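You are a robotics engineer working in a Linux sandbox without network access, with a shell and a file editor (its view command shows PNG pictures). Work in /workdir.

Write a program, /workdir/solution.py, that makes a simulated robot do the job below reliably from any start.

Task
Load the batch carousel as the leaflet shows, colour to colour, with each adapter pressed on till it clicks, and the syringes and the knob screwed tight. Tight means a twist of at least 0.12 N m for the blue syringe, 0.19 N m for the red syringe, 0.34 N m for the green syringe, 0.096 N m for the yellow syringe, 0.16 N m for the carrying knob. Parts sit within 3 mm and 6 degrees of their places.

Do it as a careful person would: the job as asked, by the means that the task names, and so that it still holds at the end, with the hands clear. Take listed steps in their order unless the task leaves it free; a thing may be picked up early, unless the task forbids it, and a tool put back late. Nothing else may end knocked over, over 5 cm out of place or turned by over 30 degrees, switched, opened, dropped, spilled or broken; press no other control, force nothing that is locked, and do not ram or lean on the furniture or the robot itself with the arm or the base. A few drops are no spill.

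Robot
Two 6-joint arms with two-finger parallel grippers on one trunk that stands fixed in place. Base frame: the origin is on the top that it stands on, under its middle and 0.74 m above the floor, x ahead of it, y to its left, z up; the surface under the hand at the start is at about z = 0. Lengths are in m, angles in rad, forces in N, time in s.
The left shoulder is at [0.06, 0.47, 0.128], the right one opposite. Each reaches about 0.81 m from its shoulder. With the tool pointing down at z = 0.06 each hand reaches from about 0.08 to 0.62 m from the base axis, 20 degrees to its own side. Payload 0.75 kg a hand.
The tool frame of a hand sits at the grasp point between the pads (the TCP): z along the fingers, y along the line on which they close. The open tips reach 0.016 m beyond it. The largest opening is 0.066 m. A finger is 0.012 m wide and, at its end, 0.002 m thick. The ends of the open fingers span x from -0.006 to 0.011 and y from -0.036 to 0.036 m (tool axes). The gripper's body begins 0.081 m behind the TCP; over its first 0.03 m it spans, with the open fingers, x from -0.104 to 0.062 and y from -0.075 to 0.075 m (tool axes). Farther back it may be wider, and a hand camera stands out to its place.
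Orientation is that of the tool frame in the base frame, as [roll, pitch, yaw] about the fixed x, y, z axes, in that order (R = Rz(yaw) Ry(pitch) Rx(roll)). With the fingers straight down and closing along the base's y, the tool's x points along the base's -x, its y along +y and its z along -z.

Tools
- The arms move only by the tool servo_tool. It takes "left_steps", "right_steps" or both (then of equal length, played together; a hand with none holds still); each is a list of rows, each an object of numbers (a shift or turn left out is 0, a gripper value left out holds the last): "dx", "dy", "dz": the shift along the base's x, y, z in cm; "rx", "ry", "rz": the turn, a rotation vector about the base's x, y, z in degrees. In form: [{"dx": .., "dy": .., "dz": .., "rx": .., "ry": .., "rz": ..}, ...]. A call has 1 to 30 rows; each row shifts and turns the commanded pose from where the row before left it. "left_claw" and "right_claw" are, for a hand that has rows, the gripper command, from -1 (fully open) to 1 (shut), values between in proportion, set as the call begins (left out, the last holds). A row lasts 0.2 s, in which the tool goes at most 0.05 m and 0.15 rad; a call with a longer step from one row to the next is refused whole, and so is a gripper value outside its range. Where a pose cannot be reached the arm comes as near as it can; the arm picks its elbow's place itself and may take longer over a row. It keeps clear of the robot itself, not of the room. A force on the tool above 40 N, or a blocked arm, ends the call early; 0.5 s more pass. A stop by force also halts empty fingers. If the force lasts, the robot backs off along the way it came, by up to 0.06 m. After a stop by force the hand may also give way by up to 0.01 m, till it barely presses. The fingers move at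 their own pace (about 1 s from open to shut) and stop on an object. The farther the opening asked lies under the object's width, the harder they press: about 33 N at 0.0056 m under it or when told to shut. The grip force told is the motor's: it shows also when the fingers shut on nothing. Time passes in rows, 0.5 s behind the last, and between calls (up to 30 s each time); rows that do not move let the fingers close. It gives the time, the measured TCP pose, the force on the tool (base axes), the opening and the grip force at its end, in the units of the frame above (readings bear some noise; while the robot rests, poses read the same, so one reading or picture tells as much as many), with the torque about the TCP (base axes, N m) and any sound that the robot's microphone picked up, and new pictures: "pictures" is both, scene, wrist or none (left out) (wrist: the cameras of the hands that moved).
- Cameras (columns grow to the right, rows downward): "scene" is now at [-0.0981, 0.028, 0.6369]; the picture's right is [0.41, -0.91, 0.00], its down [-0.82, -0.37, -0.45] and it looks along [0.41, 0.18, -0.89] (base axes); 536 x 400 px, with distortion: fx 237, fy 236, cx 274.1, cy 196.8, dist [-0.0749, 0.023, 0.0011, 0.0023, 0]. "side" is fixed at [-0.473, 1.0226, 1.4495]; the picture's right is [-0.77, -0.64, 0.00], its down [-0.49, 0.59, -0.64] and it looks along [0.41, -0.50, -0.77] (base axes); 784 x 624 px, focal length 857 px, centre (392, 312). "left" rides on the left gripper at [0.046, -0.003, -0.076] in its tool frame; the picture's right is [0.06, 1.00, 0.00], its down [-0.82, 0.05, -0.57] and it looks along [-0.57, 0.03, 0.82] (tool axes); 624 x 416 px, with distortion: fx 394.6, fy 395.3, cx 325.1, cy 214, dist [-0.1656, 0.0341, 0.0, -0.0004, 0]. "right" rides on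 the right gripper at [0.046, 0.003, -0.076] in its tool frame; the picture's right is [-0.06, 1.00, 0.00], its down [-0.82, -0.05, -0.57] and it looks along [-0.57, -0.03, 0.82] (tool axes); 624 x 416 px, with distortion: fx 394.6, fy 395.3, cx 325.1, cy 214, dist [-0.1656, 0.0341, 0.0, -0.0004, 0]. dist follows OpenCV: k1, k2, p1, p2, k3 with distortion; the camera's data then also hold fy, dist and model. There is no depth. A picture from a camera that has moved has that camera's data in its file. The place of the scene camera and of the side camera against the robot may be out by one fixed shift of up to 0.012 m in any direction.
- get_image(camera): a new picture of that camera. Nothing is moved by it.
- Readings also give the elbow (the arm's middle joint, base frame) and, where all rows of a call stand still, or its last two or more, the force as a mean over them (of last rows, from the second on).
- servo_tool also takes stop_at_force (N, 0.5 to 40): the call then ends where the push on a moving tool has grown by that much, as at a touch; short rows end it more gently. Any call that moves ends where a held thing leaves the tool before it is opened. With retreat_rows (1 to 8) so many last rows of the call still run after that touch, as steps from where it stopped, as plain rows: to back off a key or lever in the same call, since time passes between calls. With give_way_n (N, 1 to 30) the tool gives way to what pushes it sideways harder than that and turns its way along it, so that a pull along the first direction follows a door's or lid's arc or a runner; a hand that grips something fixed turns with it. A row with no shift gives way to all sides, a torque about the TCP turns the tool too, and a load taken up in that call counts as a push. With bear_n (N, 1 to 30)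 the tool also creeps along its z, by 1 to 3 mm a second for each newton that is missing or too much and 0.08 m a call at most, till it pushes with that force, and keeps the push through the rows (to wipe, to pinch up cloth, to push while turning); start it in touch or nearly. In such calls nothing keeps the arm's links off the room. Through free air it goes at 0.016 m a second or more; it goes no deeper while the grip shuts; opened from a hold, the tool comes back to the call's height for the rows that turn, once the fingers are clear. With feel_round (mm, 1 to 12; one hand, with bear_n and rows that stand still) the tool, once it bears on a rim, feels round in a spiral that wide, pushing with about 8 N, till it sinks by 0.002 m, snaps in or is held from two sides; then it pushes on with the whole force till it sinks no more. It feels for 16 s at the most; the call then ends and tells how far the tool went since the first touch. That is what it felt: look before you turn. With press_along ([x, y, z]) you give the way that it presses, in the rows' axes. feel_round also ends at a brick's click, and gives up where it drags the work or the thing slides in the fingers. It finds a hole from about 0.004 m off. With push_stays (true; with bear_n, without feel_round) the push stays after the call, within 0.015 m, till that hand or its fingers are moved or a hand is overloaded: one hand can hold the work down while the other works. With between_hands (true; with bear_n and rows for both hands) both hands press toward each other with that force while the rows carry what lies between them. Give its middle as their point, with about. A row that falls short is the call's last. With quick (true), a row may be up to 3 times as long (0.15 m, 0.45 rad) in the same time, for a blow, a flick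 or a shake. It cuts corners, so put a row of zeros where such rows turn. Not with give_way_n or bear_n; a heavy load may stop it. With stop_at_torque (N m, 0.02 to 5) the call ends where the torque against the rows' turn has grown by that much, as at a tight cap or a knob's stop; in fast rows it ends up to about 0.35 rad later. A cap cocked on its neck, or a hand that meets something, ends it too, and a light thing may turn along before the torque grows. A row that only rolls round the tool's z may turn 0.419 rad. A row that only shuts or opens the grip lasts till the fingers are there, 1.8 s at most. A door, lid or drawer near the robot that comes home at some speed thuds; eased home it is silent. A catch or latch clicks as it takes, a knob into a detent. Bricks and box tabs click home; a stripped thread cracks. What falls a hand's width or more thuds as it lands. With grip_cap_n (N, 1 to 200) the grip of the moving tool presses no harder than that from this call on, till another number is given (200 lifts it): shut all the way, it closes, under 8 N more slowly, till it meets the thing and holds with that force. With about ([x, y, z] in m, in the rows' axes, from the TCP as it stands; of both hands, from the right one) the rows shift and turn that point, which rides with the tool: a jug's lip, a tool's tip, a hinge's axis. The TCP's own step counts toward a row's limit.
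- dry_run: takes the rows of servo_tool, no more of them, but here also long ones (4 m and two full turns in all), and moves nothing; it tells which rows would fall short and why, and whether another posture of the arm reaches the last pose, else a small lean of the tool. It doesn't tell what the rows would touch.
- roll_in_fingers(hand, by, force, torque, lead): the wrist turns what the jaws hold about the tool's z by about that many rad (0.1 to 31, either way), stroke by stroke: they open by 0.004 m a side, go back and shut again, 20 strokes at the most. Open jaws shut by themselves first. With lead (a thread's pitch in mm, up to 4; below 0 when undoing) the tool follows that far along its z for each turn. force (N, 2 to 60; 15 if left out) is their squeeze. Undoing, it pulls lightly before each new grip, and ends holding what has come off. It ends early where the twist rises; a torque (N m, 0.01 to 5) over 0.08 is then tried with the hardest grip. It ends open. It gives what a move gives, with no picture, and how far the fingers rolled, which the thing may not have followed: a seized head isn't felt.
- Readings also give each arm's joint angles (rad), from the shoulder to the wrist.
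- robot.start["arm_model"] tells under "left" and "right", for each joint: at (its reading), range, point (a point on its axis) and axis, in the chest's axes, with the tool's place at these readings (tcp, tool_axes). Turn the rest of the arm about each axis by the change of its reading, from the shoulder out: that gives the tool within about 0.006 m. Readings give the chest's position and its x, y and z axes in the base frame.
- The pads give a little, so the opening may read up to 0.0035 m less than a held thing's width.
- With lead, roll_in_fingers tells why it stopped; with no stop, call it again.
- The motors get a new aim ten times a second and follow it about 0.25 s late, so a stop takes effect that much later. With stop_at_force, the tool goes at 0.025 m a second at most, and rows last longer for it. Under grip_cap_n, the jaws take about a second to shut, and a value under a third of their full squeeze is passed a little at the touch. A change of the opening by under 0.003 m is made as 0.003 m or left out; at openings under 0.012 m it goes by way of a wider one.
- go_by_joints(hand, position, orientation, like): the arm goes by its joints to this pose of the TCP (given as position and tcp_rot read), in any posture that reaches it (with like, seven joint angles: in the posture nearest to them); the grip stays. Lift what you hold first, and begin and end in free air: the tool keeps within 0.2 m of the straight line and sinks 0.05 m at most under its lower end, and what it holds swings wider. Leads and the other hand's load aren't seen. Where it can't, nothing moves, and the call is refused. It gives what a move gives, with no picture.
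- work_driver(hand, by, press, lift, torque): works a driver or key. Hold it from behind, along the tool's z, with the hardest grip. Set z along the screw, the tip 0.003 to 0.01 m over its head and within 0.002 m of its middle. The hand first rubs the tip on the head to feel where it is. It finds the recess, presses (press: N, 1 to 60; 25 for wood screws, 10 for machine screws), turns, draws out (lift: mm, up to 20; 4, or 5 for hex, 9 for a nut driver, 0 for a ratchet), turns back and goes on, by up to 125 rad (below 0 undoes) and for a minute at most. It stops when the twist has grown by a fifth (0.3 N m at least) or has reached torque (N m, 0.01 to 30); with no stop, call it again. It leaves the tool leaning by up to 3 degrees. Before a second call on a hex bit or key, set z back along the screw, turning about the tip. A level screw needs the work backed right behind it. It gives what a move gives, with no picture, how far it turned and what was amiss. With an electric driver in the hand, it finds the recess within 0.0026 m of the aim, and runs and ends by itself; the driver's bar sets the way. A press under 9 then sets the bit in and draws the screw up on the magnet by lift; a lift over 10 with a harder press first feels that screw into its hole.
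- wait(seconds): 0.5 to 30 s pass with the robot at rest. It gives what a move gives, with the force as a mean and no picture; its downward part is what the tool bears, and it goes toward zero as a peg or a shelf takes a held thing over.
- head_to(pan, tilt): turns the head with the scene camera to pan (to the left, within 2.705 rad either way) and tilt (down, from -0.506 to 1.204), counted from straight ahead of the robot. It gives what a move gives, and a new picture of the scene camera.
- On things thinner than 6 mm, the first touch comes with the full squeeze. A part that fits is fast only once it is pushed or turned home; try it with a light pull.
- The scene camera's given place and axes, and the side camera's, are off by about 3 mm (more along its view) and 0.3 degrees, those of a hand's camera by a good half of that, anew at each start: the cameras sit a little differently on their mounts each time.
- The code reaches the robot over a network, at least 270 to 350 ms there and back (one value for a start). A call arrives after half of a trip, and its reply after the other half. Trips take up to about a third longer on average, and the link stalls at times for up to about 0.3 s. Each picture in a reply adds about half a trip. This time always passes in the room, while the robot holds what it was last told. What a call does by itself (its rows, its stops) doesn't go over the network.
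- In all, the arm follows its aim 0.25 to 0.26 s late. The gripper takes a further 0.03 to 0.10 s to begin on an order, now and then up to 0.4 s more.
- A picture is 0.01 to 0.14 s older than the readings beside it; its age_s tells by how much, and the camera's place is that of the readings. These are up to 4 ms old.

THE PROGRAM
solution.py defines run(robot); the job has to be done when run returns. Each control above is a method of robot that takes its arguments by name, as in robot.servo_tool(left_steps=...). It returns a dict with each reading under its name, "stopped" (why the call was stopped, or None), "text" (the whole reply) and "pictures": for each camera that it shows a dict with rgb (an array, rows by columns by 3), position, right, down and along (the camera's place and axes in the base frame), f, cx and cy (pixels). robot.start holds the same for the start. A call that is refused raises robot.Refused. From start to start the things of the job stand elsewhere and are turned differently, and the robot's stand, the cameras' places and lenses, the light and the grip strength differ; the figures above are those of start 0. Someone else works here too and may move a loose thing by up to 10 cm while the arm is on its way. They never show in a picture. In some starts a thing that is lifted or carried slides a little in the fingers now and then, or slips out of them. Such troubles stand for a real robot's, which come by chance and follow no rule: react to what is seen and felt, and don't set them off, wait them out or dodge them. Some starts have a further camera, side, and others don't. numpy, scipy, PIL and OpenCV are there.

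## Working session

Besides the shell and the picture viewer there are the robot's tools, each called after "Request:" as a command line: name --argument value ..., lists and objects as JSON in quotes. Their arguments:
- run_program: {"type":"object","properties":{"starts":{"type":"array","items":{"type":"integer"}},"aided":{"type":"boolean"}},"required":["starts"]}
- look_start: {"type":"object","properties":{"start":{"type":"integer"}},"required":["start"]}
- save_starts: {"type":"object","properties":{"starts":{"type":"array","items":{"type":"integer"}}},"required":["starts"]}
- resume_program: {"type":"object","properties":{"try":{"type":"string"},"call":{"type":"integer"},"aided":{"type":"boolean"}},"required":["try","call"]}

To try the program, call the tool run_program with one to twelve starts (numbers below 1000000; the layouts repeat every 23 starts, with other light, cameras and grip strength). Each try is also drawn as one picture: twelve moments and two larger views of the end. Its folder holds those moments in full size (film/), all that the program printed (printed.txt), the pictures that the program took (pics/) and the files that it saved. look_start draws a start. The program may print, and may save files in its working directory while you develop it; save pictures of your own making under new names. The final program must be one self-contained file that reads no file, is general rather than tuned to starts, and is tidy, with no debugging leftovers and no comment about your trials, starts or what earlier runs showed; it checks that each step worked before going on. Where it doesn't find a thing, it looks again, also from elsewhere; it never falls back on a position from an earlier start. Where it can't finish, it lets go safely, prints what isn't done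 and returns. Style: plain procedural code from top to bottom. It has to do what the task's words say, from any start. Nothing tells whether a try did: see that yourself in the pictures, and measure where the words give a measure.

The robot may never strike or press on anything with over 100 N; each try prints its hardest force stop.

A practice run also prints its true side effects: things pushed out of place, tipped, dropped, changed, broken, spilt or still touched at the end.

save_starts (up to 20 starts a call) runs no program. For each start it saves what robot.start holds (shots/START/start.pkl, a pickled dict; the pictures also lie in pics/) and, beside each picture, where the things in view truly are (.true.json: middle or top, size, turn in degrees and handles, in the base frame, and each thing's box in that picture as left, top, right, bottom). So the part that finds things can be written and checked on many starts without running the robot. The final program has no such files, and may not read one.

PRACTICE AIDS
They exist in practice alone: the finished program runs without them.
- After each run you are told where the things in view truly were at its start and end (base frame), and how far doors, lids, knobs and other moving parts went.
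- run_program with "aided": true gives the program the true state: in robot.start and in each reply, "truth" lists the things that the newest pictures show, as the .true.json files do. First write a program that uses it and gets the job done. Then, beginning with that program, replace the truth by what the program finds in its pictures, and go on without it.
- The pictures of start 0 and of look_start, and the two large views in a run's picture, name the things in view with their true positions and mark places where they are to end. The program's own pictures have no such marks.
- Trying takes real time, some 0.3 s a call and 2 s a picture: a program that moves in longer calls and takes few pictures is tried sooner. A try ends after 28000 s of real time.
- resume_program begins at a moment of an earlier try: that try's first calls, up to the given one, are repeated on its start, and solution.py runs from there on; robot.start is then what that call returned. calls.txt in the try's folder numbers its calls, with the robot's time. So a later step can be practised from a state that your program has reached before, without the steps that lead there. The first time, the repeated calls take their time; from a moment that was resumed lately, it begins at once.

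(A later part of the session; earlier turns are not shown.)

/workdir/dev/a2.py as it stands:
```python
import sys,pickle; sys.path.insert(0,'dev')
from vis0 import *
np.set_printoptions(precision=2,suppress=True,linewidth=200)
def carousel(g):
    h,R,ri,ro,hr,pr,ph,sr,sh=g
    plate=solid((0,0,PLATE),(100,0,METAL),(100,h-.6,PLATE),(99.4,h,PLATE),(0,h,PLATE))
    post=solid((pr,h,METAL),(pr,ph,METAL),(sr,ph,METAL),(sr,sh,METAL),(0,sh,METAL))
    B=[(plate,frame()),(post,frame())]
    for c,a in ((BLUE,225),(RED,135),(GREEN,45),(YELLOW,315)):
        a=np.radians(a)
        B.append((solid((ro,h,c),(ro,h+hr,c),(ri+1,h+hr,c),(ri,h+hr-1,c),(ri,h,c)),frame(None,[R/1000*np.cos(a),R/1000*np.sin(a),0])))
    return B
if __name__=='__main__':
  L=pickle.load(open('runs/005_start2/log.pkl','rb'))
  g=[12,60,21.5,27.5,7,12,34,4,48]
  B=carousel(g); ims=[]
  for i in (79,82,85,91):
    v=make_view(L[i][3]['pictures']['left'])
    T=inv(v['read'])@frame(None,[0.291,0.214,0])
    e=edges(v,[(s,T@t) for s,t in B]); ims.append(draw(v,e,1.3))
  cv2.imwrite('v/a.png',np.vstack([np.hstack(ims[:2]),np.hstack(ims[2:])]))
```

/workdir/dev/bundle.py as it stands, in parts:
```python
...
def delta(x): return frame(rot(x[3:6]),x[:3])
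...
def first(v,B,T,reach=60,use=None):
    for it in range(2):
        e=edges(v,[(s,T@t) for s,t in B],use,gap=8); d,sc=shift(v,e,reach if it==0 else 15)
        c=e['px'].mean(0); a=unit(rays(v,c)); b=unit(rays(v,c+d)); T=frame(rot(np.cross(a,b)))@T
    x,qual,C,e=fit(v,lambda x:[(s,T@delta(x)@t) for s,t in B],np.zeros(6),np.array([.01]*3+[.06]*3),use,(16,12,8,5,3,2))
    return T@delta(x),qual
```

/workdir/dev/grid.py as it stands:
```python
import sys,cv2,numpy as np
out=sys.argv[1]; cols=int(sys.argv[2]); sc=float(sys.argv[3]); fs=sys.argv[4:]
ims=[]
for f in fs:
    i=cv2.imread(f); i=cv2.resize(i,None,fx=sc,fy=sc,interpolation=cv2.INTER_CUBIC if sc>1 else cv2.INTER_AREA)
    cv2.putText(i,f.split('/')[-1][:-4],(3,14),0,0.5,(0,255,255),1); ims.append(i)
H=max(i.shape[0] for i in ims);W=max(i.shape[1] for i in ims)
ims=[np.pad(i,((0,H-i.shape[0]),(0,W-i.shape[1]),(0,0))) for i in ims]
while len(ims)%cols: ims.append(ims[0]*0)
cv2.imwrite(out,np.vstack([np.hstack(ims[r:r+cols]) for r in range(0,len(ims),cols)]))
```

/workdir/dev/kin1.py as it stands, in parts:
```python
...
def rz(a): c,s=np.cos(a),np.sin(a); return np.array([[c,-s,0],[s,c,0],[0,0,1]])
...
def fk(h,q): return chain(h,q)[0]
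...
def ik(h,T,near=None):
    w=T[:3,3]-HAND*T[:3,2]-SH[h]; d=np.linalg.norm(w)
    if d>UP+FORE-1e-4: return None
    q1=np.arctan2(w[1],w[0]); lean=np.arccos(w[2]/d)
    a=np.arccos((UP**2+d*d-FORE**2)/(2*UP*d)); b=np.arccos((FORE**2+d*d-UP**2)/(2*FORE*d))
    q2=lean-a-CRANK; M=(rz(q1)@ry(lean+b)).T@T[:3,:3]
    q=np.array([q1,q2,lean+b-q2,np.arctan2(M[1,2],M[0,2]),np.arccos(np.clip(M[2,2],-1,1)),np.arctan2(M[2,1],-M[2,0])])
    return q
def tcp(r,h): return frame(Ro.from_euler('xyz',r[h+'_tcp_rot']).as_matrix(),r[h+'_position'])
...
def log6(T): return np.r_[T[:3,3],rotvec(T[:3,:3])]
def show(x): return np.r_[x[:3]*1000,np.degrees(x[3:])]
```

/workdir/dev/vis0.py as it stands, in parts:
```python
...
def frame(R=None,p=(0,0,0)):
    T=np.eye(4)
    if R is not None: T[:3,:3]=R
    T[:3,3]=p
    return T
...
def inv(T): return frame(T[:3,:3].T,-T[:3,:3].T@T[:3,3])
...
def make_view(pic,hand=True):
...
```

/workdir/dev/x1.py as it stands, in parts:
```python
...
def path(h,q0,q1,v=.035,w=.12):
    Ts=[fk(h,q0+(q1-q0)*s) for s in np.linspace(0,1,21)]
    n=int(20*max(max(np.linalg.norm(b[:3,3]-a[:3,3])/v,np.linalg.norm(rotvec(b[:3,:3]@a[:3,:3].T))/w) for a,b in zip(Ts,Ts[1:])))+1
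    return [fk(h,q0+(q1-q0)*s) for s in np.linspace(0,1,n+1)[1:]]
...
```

View /workdir/v/g.png

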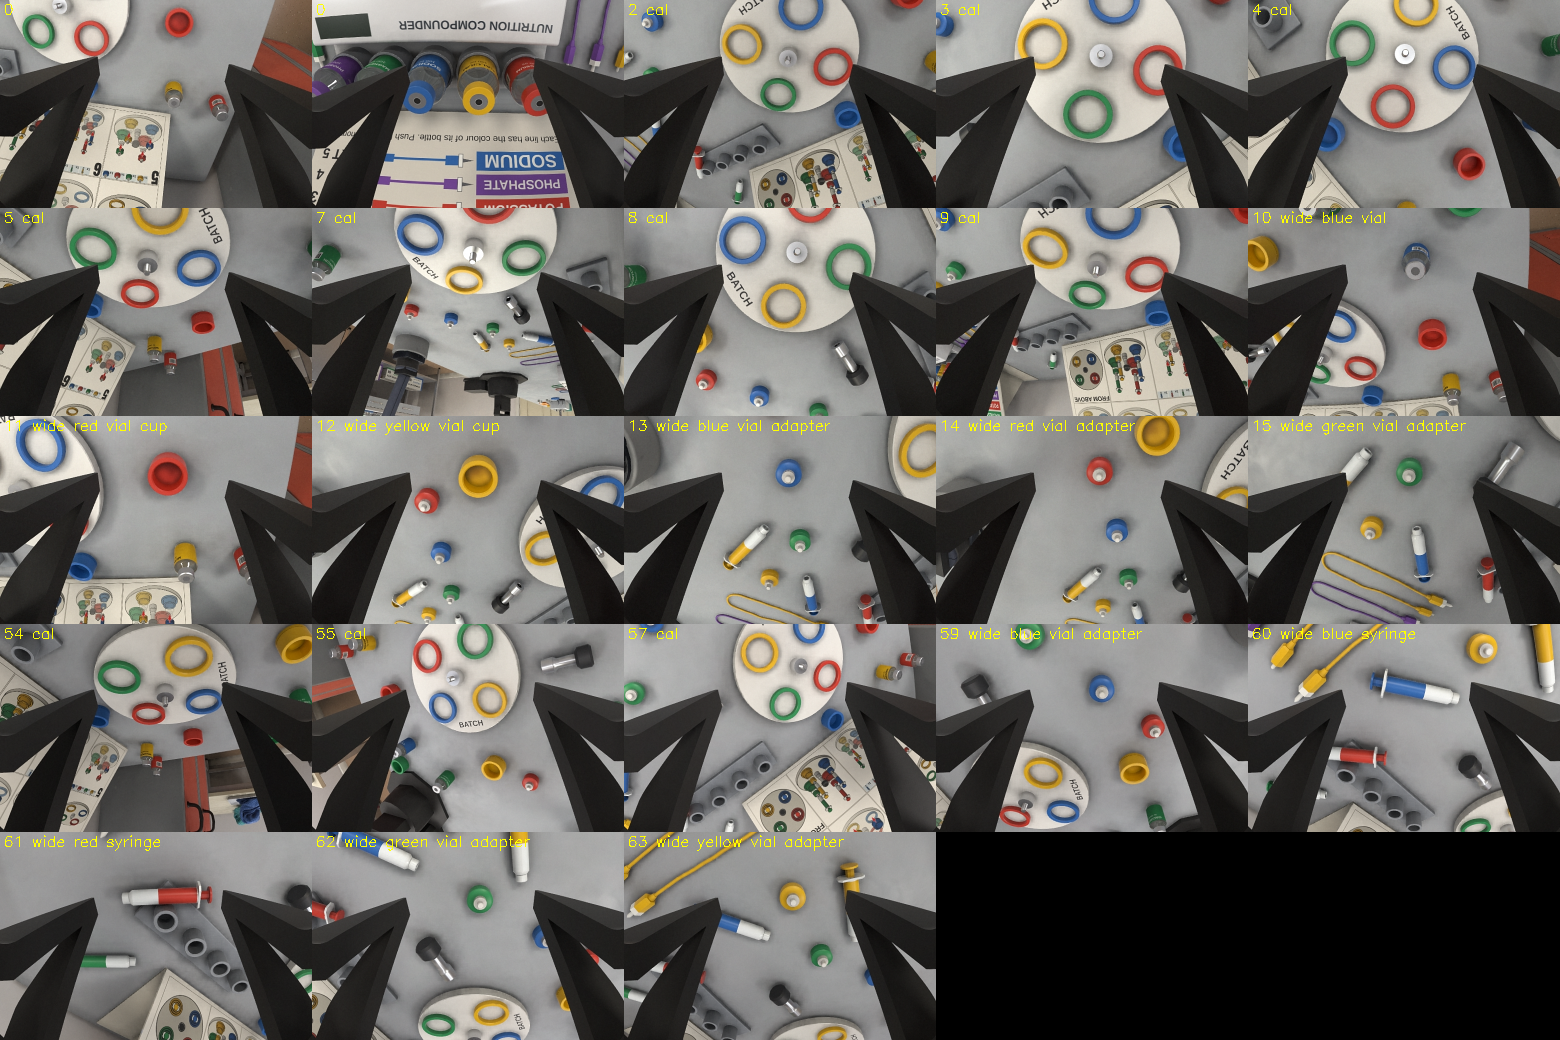

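```bash
cd /workdir; cat runs/006_start5/calls.txt | tr '\n' ';'; for f in runs/006_start5/pics/*left.json; do python3 -c "
import json,sys;d=json.load(open('$f'));print('$f'[-13:],d['position'],d['along'],d['right'])"; done; python3 dev/grid.py v/g.png 6 0.5 runs/006_start5/film/*.png
```

```text
1 2.8 s servo_tool;2 4.6 s servo_tool;3 7.1 s servo_tool;4 11.7 s servo_tool;5 14.8 s servo_tool;6 21.8 s servo_tool;7 22.9 s servo_tool;8 26.1 s servo_tool;9 30.9 s servo_tool;10 33.5 s servo_tool;11 36.6 s servo_tool;12 39.0 s servo_tool;13 41.2 s servo_tool;14 44.5 s servo_tool;15 47.3 s servo_tool;16 48.9 s servo_tool;000_left.json [0.2696, 0.366, 0.342] [0.5652, 0.0383, -0.8241] [-0.0581, 0.9983, 0.0066]
002_left.json [0.2735, 0.2545, 0.2848] [0.4241, -0.3799, -0.8221] [0.6627, 0.7489, -0.0042]
003_left.json [0.3525, 0.174, 0.2389] [0.1436, -0.0947, -0.9851] [0.6666, 0.7449, 0.0255]
005_left.json [0.3609, 0.2048, 0.2664] [0.0897, 0.1667, -0.9819] [-0.7478, 0.6624, 0.0442]
006_left.json [0.2276, 0.0758, 0.2129] [0.5591, 0.6139, -0.5572] [-0.7436, 0.6686, -0.0096]
010_left.json [0.451, 0.3068, 0.2129] [-0.5684, -0.6031, -0.5597] [0.7468, -0.6636, -0.0432]
011_left.json [0.3216, 0.1739, 0.2667] [-0.1218, -0.1294, -0.9841] [0.7436, -0.6686, -0.004]
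012_left.json [0.2261, 0.3032, 0.216] [0.599, -0.5557, -0.5766] [0.6649, 0.7464, -0.0287]
014_left.json [0.1203, 0.2808, 0.2185] [0.2105, -0.5355, -0.8179] [0.9311, 0.3647, 0.0008]
015_left.json [0.2771, 0.3675, 0.2189] [0.5319, -0.2178, -0.8184] [0.3685, 0.9296, -0.0079]
017_left.json [0.2282, 0.454, 0.2193] [0.5747, -0.0246, -0.818] [0.0331, 0.9995, -0.0068]
018_left.json [0.196, 0.4062, 0.2371] [0.5363, -0.2138, -0.8165] [0.3677, 0.93, -0.0021]
019_left.json [0.2861, 0.1183, 0.2484] [0.3316, -0.4625, -0.8223] [0.8062, 0.5917, -0.0078]
```

View /workdir/v/g.png

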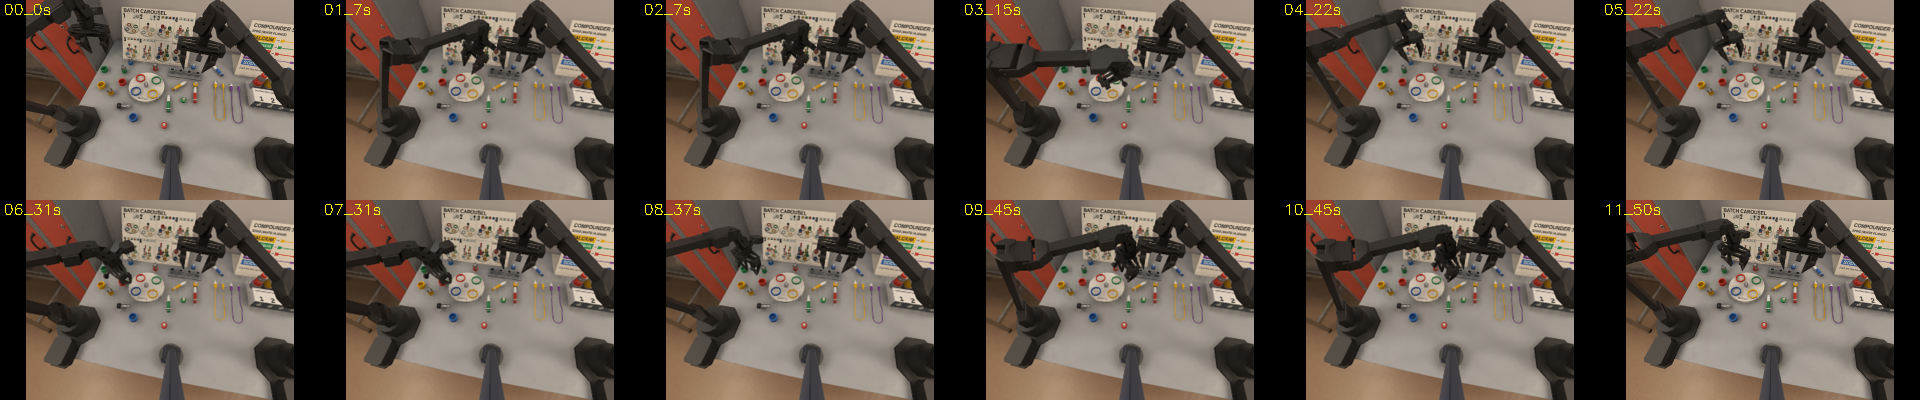

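```bash
cd /workdir; cat > dev/a7.py <<'E'
import sys; sys.path.insert(0,'dev')
from kin1 import *
from a2 import carousel
from scipy.optimize import least_squares
B=carousel([16,66.3,21.93,27.81,7.47,12,32,4,48])
def campose(h,x,Tt,M):
    q=ik(h,Tt); return fk(h,q+x[:6])@delta(x[6:12])@M
out={}
for run in ('006_start10','006_start17'):
  L=pickle.load(open(f'runs/{run}/log.pkl','rb'))
  tr={t['name']:t for t in L[0][3]['truth']}; c=tr['batch carousel']
  C=frame(rz(np.radians(c['yaw'])),c['centre'][:2]+[0]); X={}
  for h in ('left','right'):
    D=[]
    for i,(n,tag,k,r) in enumerate(L):
        if tag=='cal' and h in r['pictures']:
            v=make_view(r['pictures'][h]); T,q=first(v,B,inv(v['read'])@C)
            if q>.8: D.append((tcp(r,h),inv(tcp(r,h))@v['read'],T))
            else: print('bad',i,q)
    sig=np.r_[[.05]*6,[.002]*3,[.003]*3,.02,.02,.0001,1e-6,1e-6,.02]; sig[0]=.001 
    if h=='right': sig[0]=.05; sig[12:]=1e-6
    def res(x,pr=True):
        x=x*sig; R=np.array([log6(M@inv(campose(h,x,Tt,M))@C@delta(x[12:])@inv(T)@inv(M)) for Tt,M,T in D])
        return np.r_[(R/([.0003]*3+[.0015]*3)).ravel(),x/sig] if pr else R
    s=least_squares(res,np.zeros(18)); x=s.x*sig; R=res(s.x,False); X[h]=x
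    C1=C@delta(x[12:])
    print(run,h,len(D),'rms',show(np.sqrt((R**2).mean(0))),'off',np.degrees(x[:6]),'mount',show(x[6:12]),'car',(C1-C)[:3,3]*1000,np.degrees(x[17]).round(1),'M',D[0][1][:3,3]*1000)
    C=C1
  out[run]=X
pickle.dump(out,open('dev/a7.pkl','wb'))
E
time python3 dev/a7.py
```

```text
006_start10 left 7 rms [0.48 0.31 0.41 0.1  0.18 0.06] off [ 0.    0.03  0.11 -2.91  0.63 -4.33] mount [-1.5  -0.43 -1.   -0.03 -0.07 -0.02] car [-6.89 -8.4   0.05] -0.4 M [ 45.91  -2.85 -75.27]
006_start10 right 3 rms [0.71 0.94 0.19 0.15 0.02 0.13] off [-0.94 -4.47  4.7   0.75  2.56 -4.7 ] mount [-2.95  2.22 14.96  0.03  0.13 -0.02] car [0. 0. 0.] -0.0 M [ 46.12   3.07 -76.93]
006_start17 left 7 rms [0.49 0.23 0.23 0.07 0.12 0.08] off [-0.    0.18  0.1   1.97 -1.38 -3.22] mount [-1.2  -1.68 -2.01  0.14 -0.01 -0.01] car [7.31 4.35 0.05] 0.9 M [ 46.62  -2.34 -75.38]
006_start17 right 1 rms [0.03 0.   0.01 0.   0.01 0.  ] off [-0.45  2.04 -3.42  0.47  1.34 -2.07] mount [-1.35 -0.21  0.24 -0.01  0.04 -0.01] car [-0. -0. -0.] -0.0 M [ 46.29   2.55 -76.69]
real	0m3.996s
user	0m4.012s
sys	0m0.242s
```

```bash
cd /workdir; ls; ls dev runs; wc -l dev/*.py; cat dev/vis0.py
```

```text
dev
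pics
runs
shots
solution.py
start0
v
dev:
__pycache__
a1.py
a2.py
a3.pkl
a3.py
a4.pkl
a4.py
a5.py
a6.py
a7.pkl
a7.py
bundle.py
grid.py
kin0.py
kin1.py
lg.py
mont.py
tr.py
vis0.py
x1.py
xbase.py

runs:
003_start7
004_start2
005_start2
005_start25
006_start10
006_start17
006_start28
006_start5
   12 dev/a1.py
   21 dev/a2.py
   18 dev/a3.py
   22 dev/a4.py
   34 dev/a5.py
   19 dev/a6.py
   30 dev/a7.py
   34 dev/bundle.py
   10 dev/grid.py
   16 dev/kin0.py
   25 dev/kin1.py
   18 dev/lg.py
   12 dev/mont.py
   11 dev/tr.py
  169 dev/vis0.py
   38 dev/x1.py
   24 dev/xbase.py
  513 total
import numpy as np, cv2
from scipy.spatial.transform import Rotation as Ro

def frame(R=None,p=(0,0,0)):
    T=np.eye(4)
    if R is not None: T[:3,:3]=R
    T[:3,3]=p
    return T
def rot(w): return cv2.Rodrigues(np.array(w,float))[0]
def rotvec(R): return Ro.from_matrix(R).as_rotvec()
def inv(T): return frame(T[:3,:3].T,-T[:3,:3].T@T[:3,3])
def app(T,P): return np.asarray(P)@T[:3,:3].T+T[:3,3]
def unit(v): v=np.asarray(v,float); return v/np.linalg.norm(v,axis=-1,keepdims=True)

RED,GREEN,BLUE,YELLOW,TABLE,PLATE,WHITE,METAL,GLASS,BLACK=range(10)
REF=np.array([[200,45,40],[35,140,75],[40,95,180],[225,170,35],[150,150,150],[230,230,230],[215,215,215],[160,160,160],[120,120,120],[40,40,40]],float)
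CHROMA=REF-REF.mean(1,keepdims=True)

def make_view(pic,hand=True):
    rgb=pic['rgb'].astype(np.float32)
    lum=rgb.mean(2)
    sat=(rgb.max(2)-rgb.min(2))/(lum+1)
    grey=(lum>80)&(rgb.max(2)<245)&(sat<0.3)
    cast=np.median((rgb/(lum[...,None]+1e-3))[grey][::7],axis=0) if grey.sum()>500 else np.ones(3)
    img=cv2.GaussianBlur(rgb/cast.astype(np.float32),(0,0),0.7)
    v=dict(img=img,f=np.array([pic['f'],pic.get('fy',pic['f'])]),c=np.array([pic['cx'],pic['cy']]),
           dist=np.array(pic.get('dist',np.zeros(5)),float))
    U,_,Vt=np.linalg.svd(np.column_stack([pic['right'],pic['down'],pic['along']]))
    v['read']=frame(U@Vt,pic['position'])
    dark=(img.max(2)<75).astype(np.uint8)
    n,lab=cv2.connectedComponents(cv2.morphologyEx(dark,cv2.MORPH_OPEN,np.ones((3,3))))
    ids=np.unique(np.r_[lab[-1],lab[200:,0],lab[200:,-1]]); ids=ids[ids>0]
    v['free']=cv2.distanceTransform((~np.isin(lab,ids)).astype(np.uint8) if hand else np.ones_like(dark),cv2.DIST_L2,3)
    return v
PP=-0.5
def project(v,P):
    x=P[...,:2]/np.maximum(P[...,2:],1e-3)
    k1,k2,p1,p2,k3=v['dist']
    r2=np.minimum((x**2).sum(-1,keepdims=True),2.5)
    a,b=x[...,:1],x[...,1:]
    d=x*(1+r2*(k1+r2*(k2+r2*k3)))+np.concatenate([2*p1*a*b+p2*(r2+2*a*a),p1*(r2+2*b*b)+2*p2*a*b],-1)
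    return d*v['f']+v['c']+PP
def rays(v,px):
    px=np.asarray(px,float); x=(px-v['c']-PP)/v['f']; one=np.ones(px.shape[:-1]+(1,))
    for _ in range(12):
        x=x+(px-project(v,np.concatenate([x,one],-1)))/v['f']
    return np.concatenate([x,one],-1)
def solid(*pts):
    a=np.array(pts,float)
    return dict(rz=a[:,:2]/1000,mat=a[:-1,2].astype(int))
def cast_rays(D,bodies):
    best=np.full(len(D),np.inf); mat=np.full(len(D),TABLE); who=np.full(len(D),-1)
    for k,(s,T) in enumerate(bodies):
        o=-T[:3,:3].T@T[:3,3]; d=D@T[:3,:3]
        rz=s['rz']; mid=np.array([0,0,(rz[:,1].max()+rz[:,1].min())/2]); rad2=(rz[:,0]**2+(rz[:,1]-mid[2])**2).max()
        oo=o-mid; idx=np.nonzero((oo@oo-(d@oo)**2/(d*d).sum(1))<rad2*1.01)[0]
        if not len(idx): continue
        d=d[idx]
        r0,z0,r1,z1=rz[:-1,0],rz[:-1,1],rz[1:,0],rz[1:,1]
        flat=np.abs(z1-z0)<1e-7
        kk=(r1-r0)/np.where(flat,1,z1-z0)
        a=r0+kk*(o[2]-z0); b=kk*d[:,2:]
        A=(d[:,:2]**2).sum(1,keepdims=True)-b*b; B=(d[:,:2]@o[:2])[:,None]-a*b; C=o[:2]@o[:2]-a*a
        with np.errstate(all='ignore'):
            sq=np.sqrt(B*B-A*C)
            t=np.stack([(-B-sq)/A,(-B+sq)/A]); z=o[2]+t*d[:,2:]
            t=np.where((t>0)&(z>=np.minimum(z0,z1))&(z<=np.maximum(z0,z1)),t,np.inf).min(0)
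            tf=(z0-o[2])/d[:,2:]; rf=np.hypot(o[0]+tf*d[:,:1],o[1]+tf*d[:,1:2])
            tf=np.where((tf>0)&(rf>=np.minimum(r0,r1))&(rf<=np.maximum(r0,r1)),tf,np.inf)
        t=np.where(flat,tf,t); j=t.argmin(1); t=t[np.arange(len(t)),j]
        w=t<best[idx]; i=idx[w]; best[i]=t[w]; mat[i]=s['mat'][j[w]]; who[i]=k*100+j[w]
    return best,mat,who
def outline(v,s,T,gap=3.0):
    """(segment, share, angle) of candidate edge points and their tangents"""
    rz=s['rz']; o=-T[:3,:3].T@T[:3,3]; out=[]
    for i,(r,z) in enumerate(rz):
        scale=v['f'][0]/max(np.linalg.norm(o-[0,0,z]),0.03)/gap
        if r>0 and not (i==len(rz)-1 and np.allclose(rz[0],rz[-1])):
            a=np.linspace(0,2*np.pi,int(np.clip(6.28*r*scale,12,160)),endpoint=False)
            out.append(np.column_stack([a*0+i,a,-np.sin(a),np.cos(a),a*0]))
        if i+1<len(rz):
            dr,dz=rz[i+1]-rz[i]
            if abs(dz)<1e-6: continue
            c=(dz*r-dr*(z-o[2]))/(dz*max(np.hypot(o[0],o[1]),1e-6))
            if abs(c)<1:
                n=max(1,int(np.hypot(dr,dz)*scale)); u=i+(np.arange(n)+.5)/n
                for a in np.arctan2(o[1],o[0])+np.arccos(c)*np.array([1,-1]):
                    out.append(np.column_stack([u,u*0+a,np.tile(unit([dr*np.cos(a),dr*np.sin(a),dz]),(n,1))]))
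    out=np.vstack(out)
    return out[:,:2],out[:,2:]
def points(s,ua):
    k=np.arange(len(s['rz'])); r=np.interp(ua[:,0],k,s['rz'][:,0]); z=np.interp(ua[:,0],k,s['rz'][:,1])
    return np.column_stack([r*np.cos(ua[:,1]),r*np.sin(ua[:,1]),z])
def edges(v,bodies,use=None,gap=3.0,crease=False):
    H,W=v['img'].shape[:2]; parts=[]
    for k in (range(len(bodies)) if use is None else use):
        s,T=bodies[k]; ua,tan=outline(v,s,T,gap); P=app(T,points(s,ua))
        parts.append(np.column_stack([np.full(len(P),k),ua,P,tan@T[:3,:3].T]))
    a=np.vstack(parts); P=a[:,3:6]; px=project(v,P)
    ok=(P[:,2]>0.02)&(px[:,0]>3)&(px[:,0]<W-4)&(px[:,1]>3)&(px[:,1]<H-4)
    a=a[ok];P=P[ok];px=px[ok]
    t=project(v,P+1e-4*a[:,6:9])-px; n=unit(np.column_stack([t[:,1],-t[:,0]])+1e-12)
    D=P/P[:,2:]; P2=P+1e-4*a[:,6:9]; t=P2/P2[:,2:]-D; N=unit(np.column_stack([t[:,1],-t[:,0],t[:,0]*0])+1e-15)/v['f'][0]
    z,m,who=cast_rays(np.vstack([D+o*N for o in (-.05,.05,-2.5,2.5)]),bodies); m=m.reshape(4,-1); z=z.reshape(4,-1); who=who.reshape(4,-1)
    seen=np.minimum(z[0],z[1])>P[:,2]-0.003
    ok=seen&(m[0]!=m[1])&(m[0]==m[2])&(m[1]==m[3])
    if crease: ok|=seen&(who[0]!=who[1])&(m[0]==m[1])&(who[0]==who[2])&(who[1]==who[3])
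    return dict(k=a[ok,0].astype(int),ua=a[ok,1:3],px=px[ok],n=n[ok],m0=m[0][ok],m1=m[1][ok])
def contrast(m0,m1):
    w=CHROMA[m1]-CHROMA[m0]; size=np.linalg.norm(w,axis=1,keepdims=True); tinted=size[:,0]>1
    step=REF[m1,0]-REF[m0,0]
    w=np.where(tinted[:,None],w/np.maximum(size,1),np.where(step<0,-1,1)[:,None]*np.ones(3)/3)
    return w,tinted|((np.abs(step)>50)&(m0!=METAL)&(m1!=METAL)&(m0!=GLASS)&(m1!=GLASS))
def sample(img,px):
    px=px.astype(np.float32); sh=px.shape[:-1]
    if px.ndim==2: px=px[None]
    return cv2.remap(img,px[...,0],px[...,1],cv2.INTER_LINEAR,borderMode=cv2.BORDER_REPLICATE).reshape(sh+img.shape[2:])
def measure(v,e,reach):
    s=np.arange(-reach-1.5,reach+1.6,0.5)
    px=e['px'][:,None]+s[None,:,None]*e['n'][:,None]
    w,signed=contrast(e['m0'],e['m1'])
    prof=(sample(v['img'],px)*w[:,None]).sum(2)
    g=(prof[:,4:]-prof[:,:-4])/2; s=s[2:-2]
    g=np.where(signed[:,None],g,np.abs(g))
    free=sample(v['free'],px)[:,2:-2]
    peak=(g[:,1:-1]>=g[:,:-2])&(g[:,1:-1]>g[:,2:])&(free[:,1:-1]>4)
    sc=np.where(peak,g[:,1:-1],0)*np.exp(-.5*(s[1:-1]/(reach*.8))**2)
    j=sc.argmax(1)+1; i=np.arange(len(j))
    a,b,c=g[i,j-1],g[i,j],g[i,j+1]
    off=s[j]+0.5*np.clip(.5*(a-c)/np.minimum(a-2*b+c,-1e-6),-1,1)
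    ok=(sc.max(1)>3)
    return e['px']+off[:,None]*e['n'],np.where(ok,np.minimum(b/12,1),0)
def draw(v,e,sc=2,im=None,col=None):
    if im is None: im=cv2.resize(np.clip(v['img'],0,255).astype(np.uint8)[:,:,::-1],None,fx=sc,fy=sc,interpolation=cv2.INTER_CUBIC).copy()
    for p in e['px']:
        cv2.circle(im,(int(((p[0]+.5)*sc-.5)*16),int(((p[1]+.5)*sc-.5)*16)),12,col or (255,0,255),-1,cv2.LINE_AA,4)
    return im
def fit(v,scene,x,sig,use=None,reaches=(10,6,3,2),x0=None,gap=3.0,crease=False):
    x=np.array(x,float); x0=x.copy() if x0 is None else x0
    for reach in reaches:
        e=edges(v,scene(x),use,gap,crease)
        if len(e['k'])<5: return x,0,None,e
        q,w=measure(v,e,reach)
        def res(x):
            B=scene(x); P=np.zeros((len(q),3))
            for k in np.unique(e['k']):
                m=e['k']==k; P[m]=app(B[k][1],points(B[k][0],e['ua'][m]))
            return ((project(v,P)-q)*e['n']).sum(1)
        r=res(x); J=np.column_stack([(res(x+d)-r) for d in np.diag(sig*1e-3)])*1e3
        dx=np.zeros(len(x))
        for it in range(6):
            rr=r+J@dx; c=max(0.6,reach/3*0.8**it); ww=w/(1+(rr/c)**2)**2
            H=J.T@(J*ww[:,None])+np.eye(len(x))
            dx=-np.linalg.solve(H,J.T@(ww*r)+(x-x0)/sig)
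        x=x+dx*sig
    rr=r+J@dx; free=sample(v['free'],e['px'])>4
    e['q']=q;e['w']=ww;e['r']=rr
    return x,((np.abs(rr)<1)&(w>0)&free).sum()/max(free.sum(),1),np.linalg.inv(H)*np.outer(sig,sig),e
def shift(v,e,reach):
    """image shift at which the edges match best"""
    w,signed=contrast(e['m0'],e['m1'])
    best=np.zeros(2)
    for st,R in ((3,reach),(1,3)):
        g=np.arange(-R,R+1,st); S=np.stack(np.meshgrid(g,g),-1).reshape(-1,2)+best
        px=e['px'][None]+S[:,None]; h=st*.5+1
        d=((sample(v['img'],px+h*e['n'])-sample(v['img'],px-h*e['n']))*w).sum(2)
        d=np.clip(np.where(signed,d,np.abs(d)*.3),-40,40)*(sample(v['free'],px)>3)
        sc=d.mean(1); best=S[sc.argmax()]
    return best,sc.max()
```

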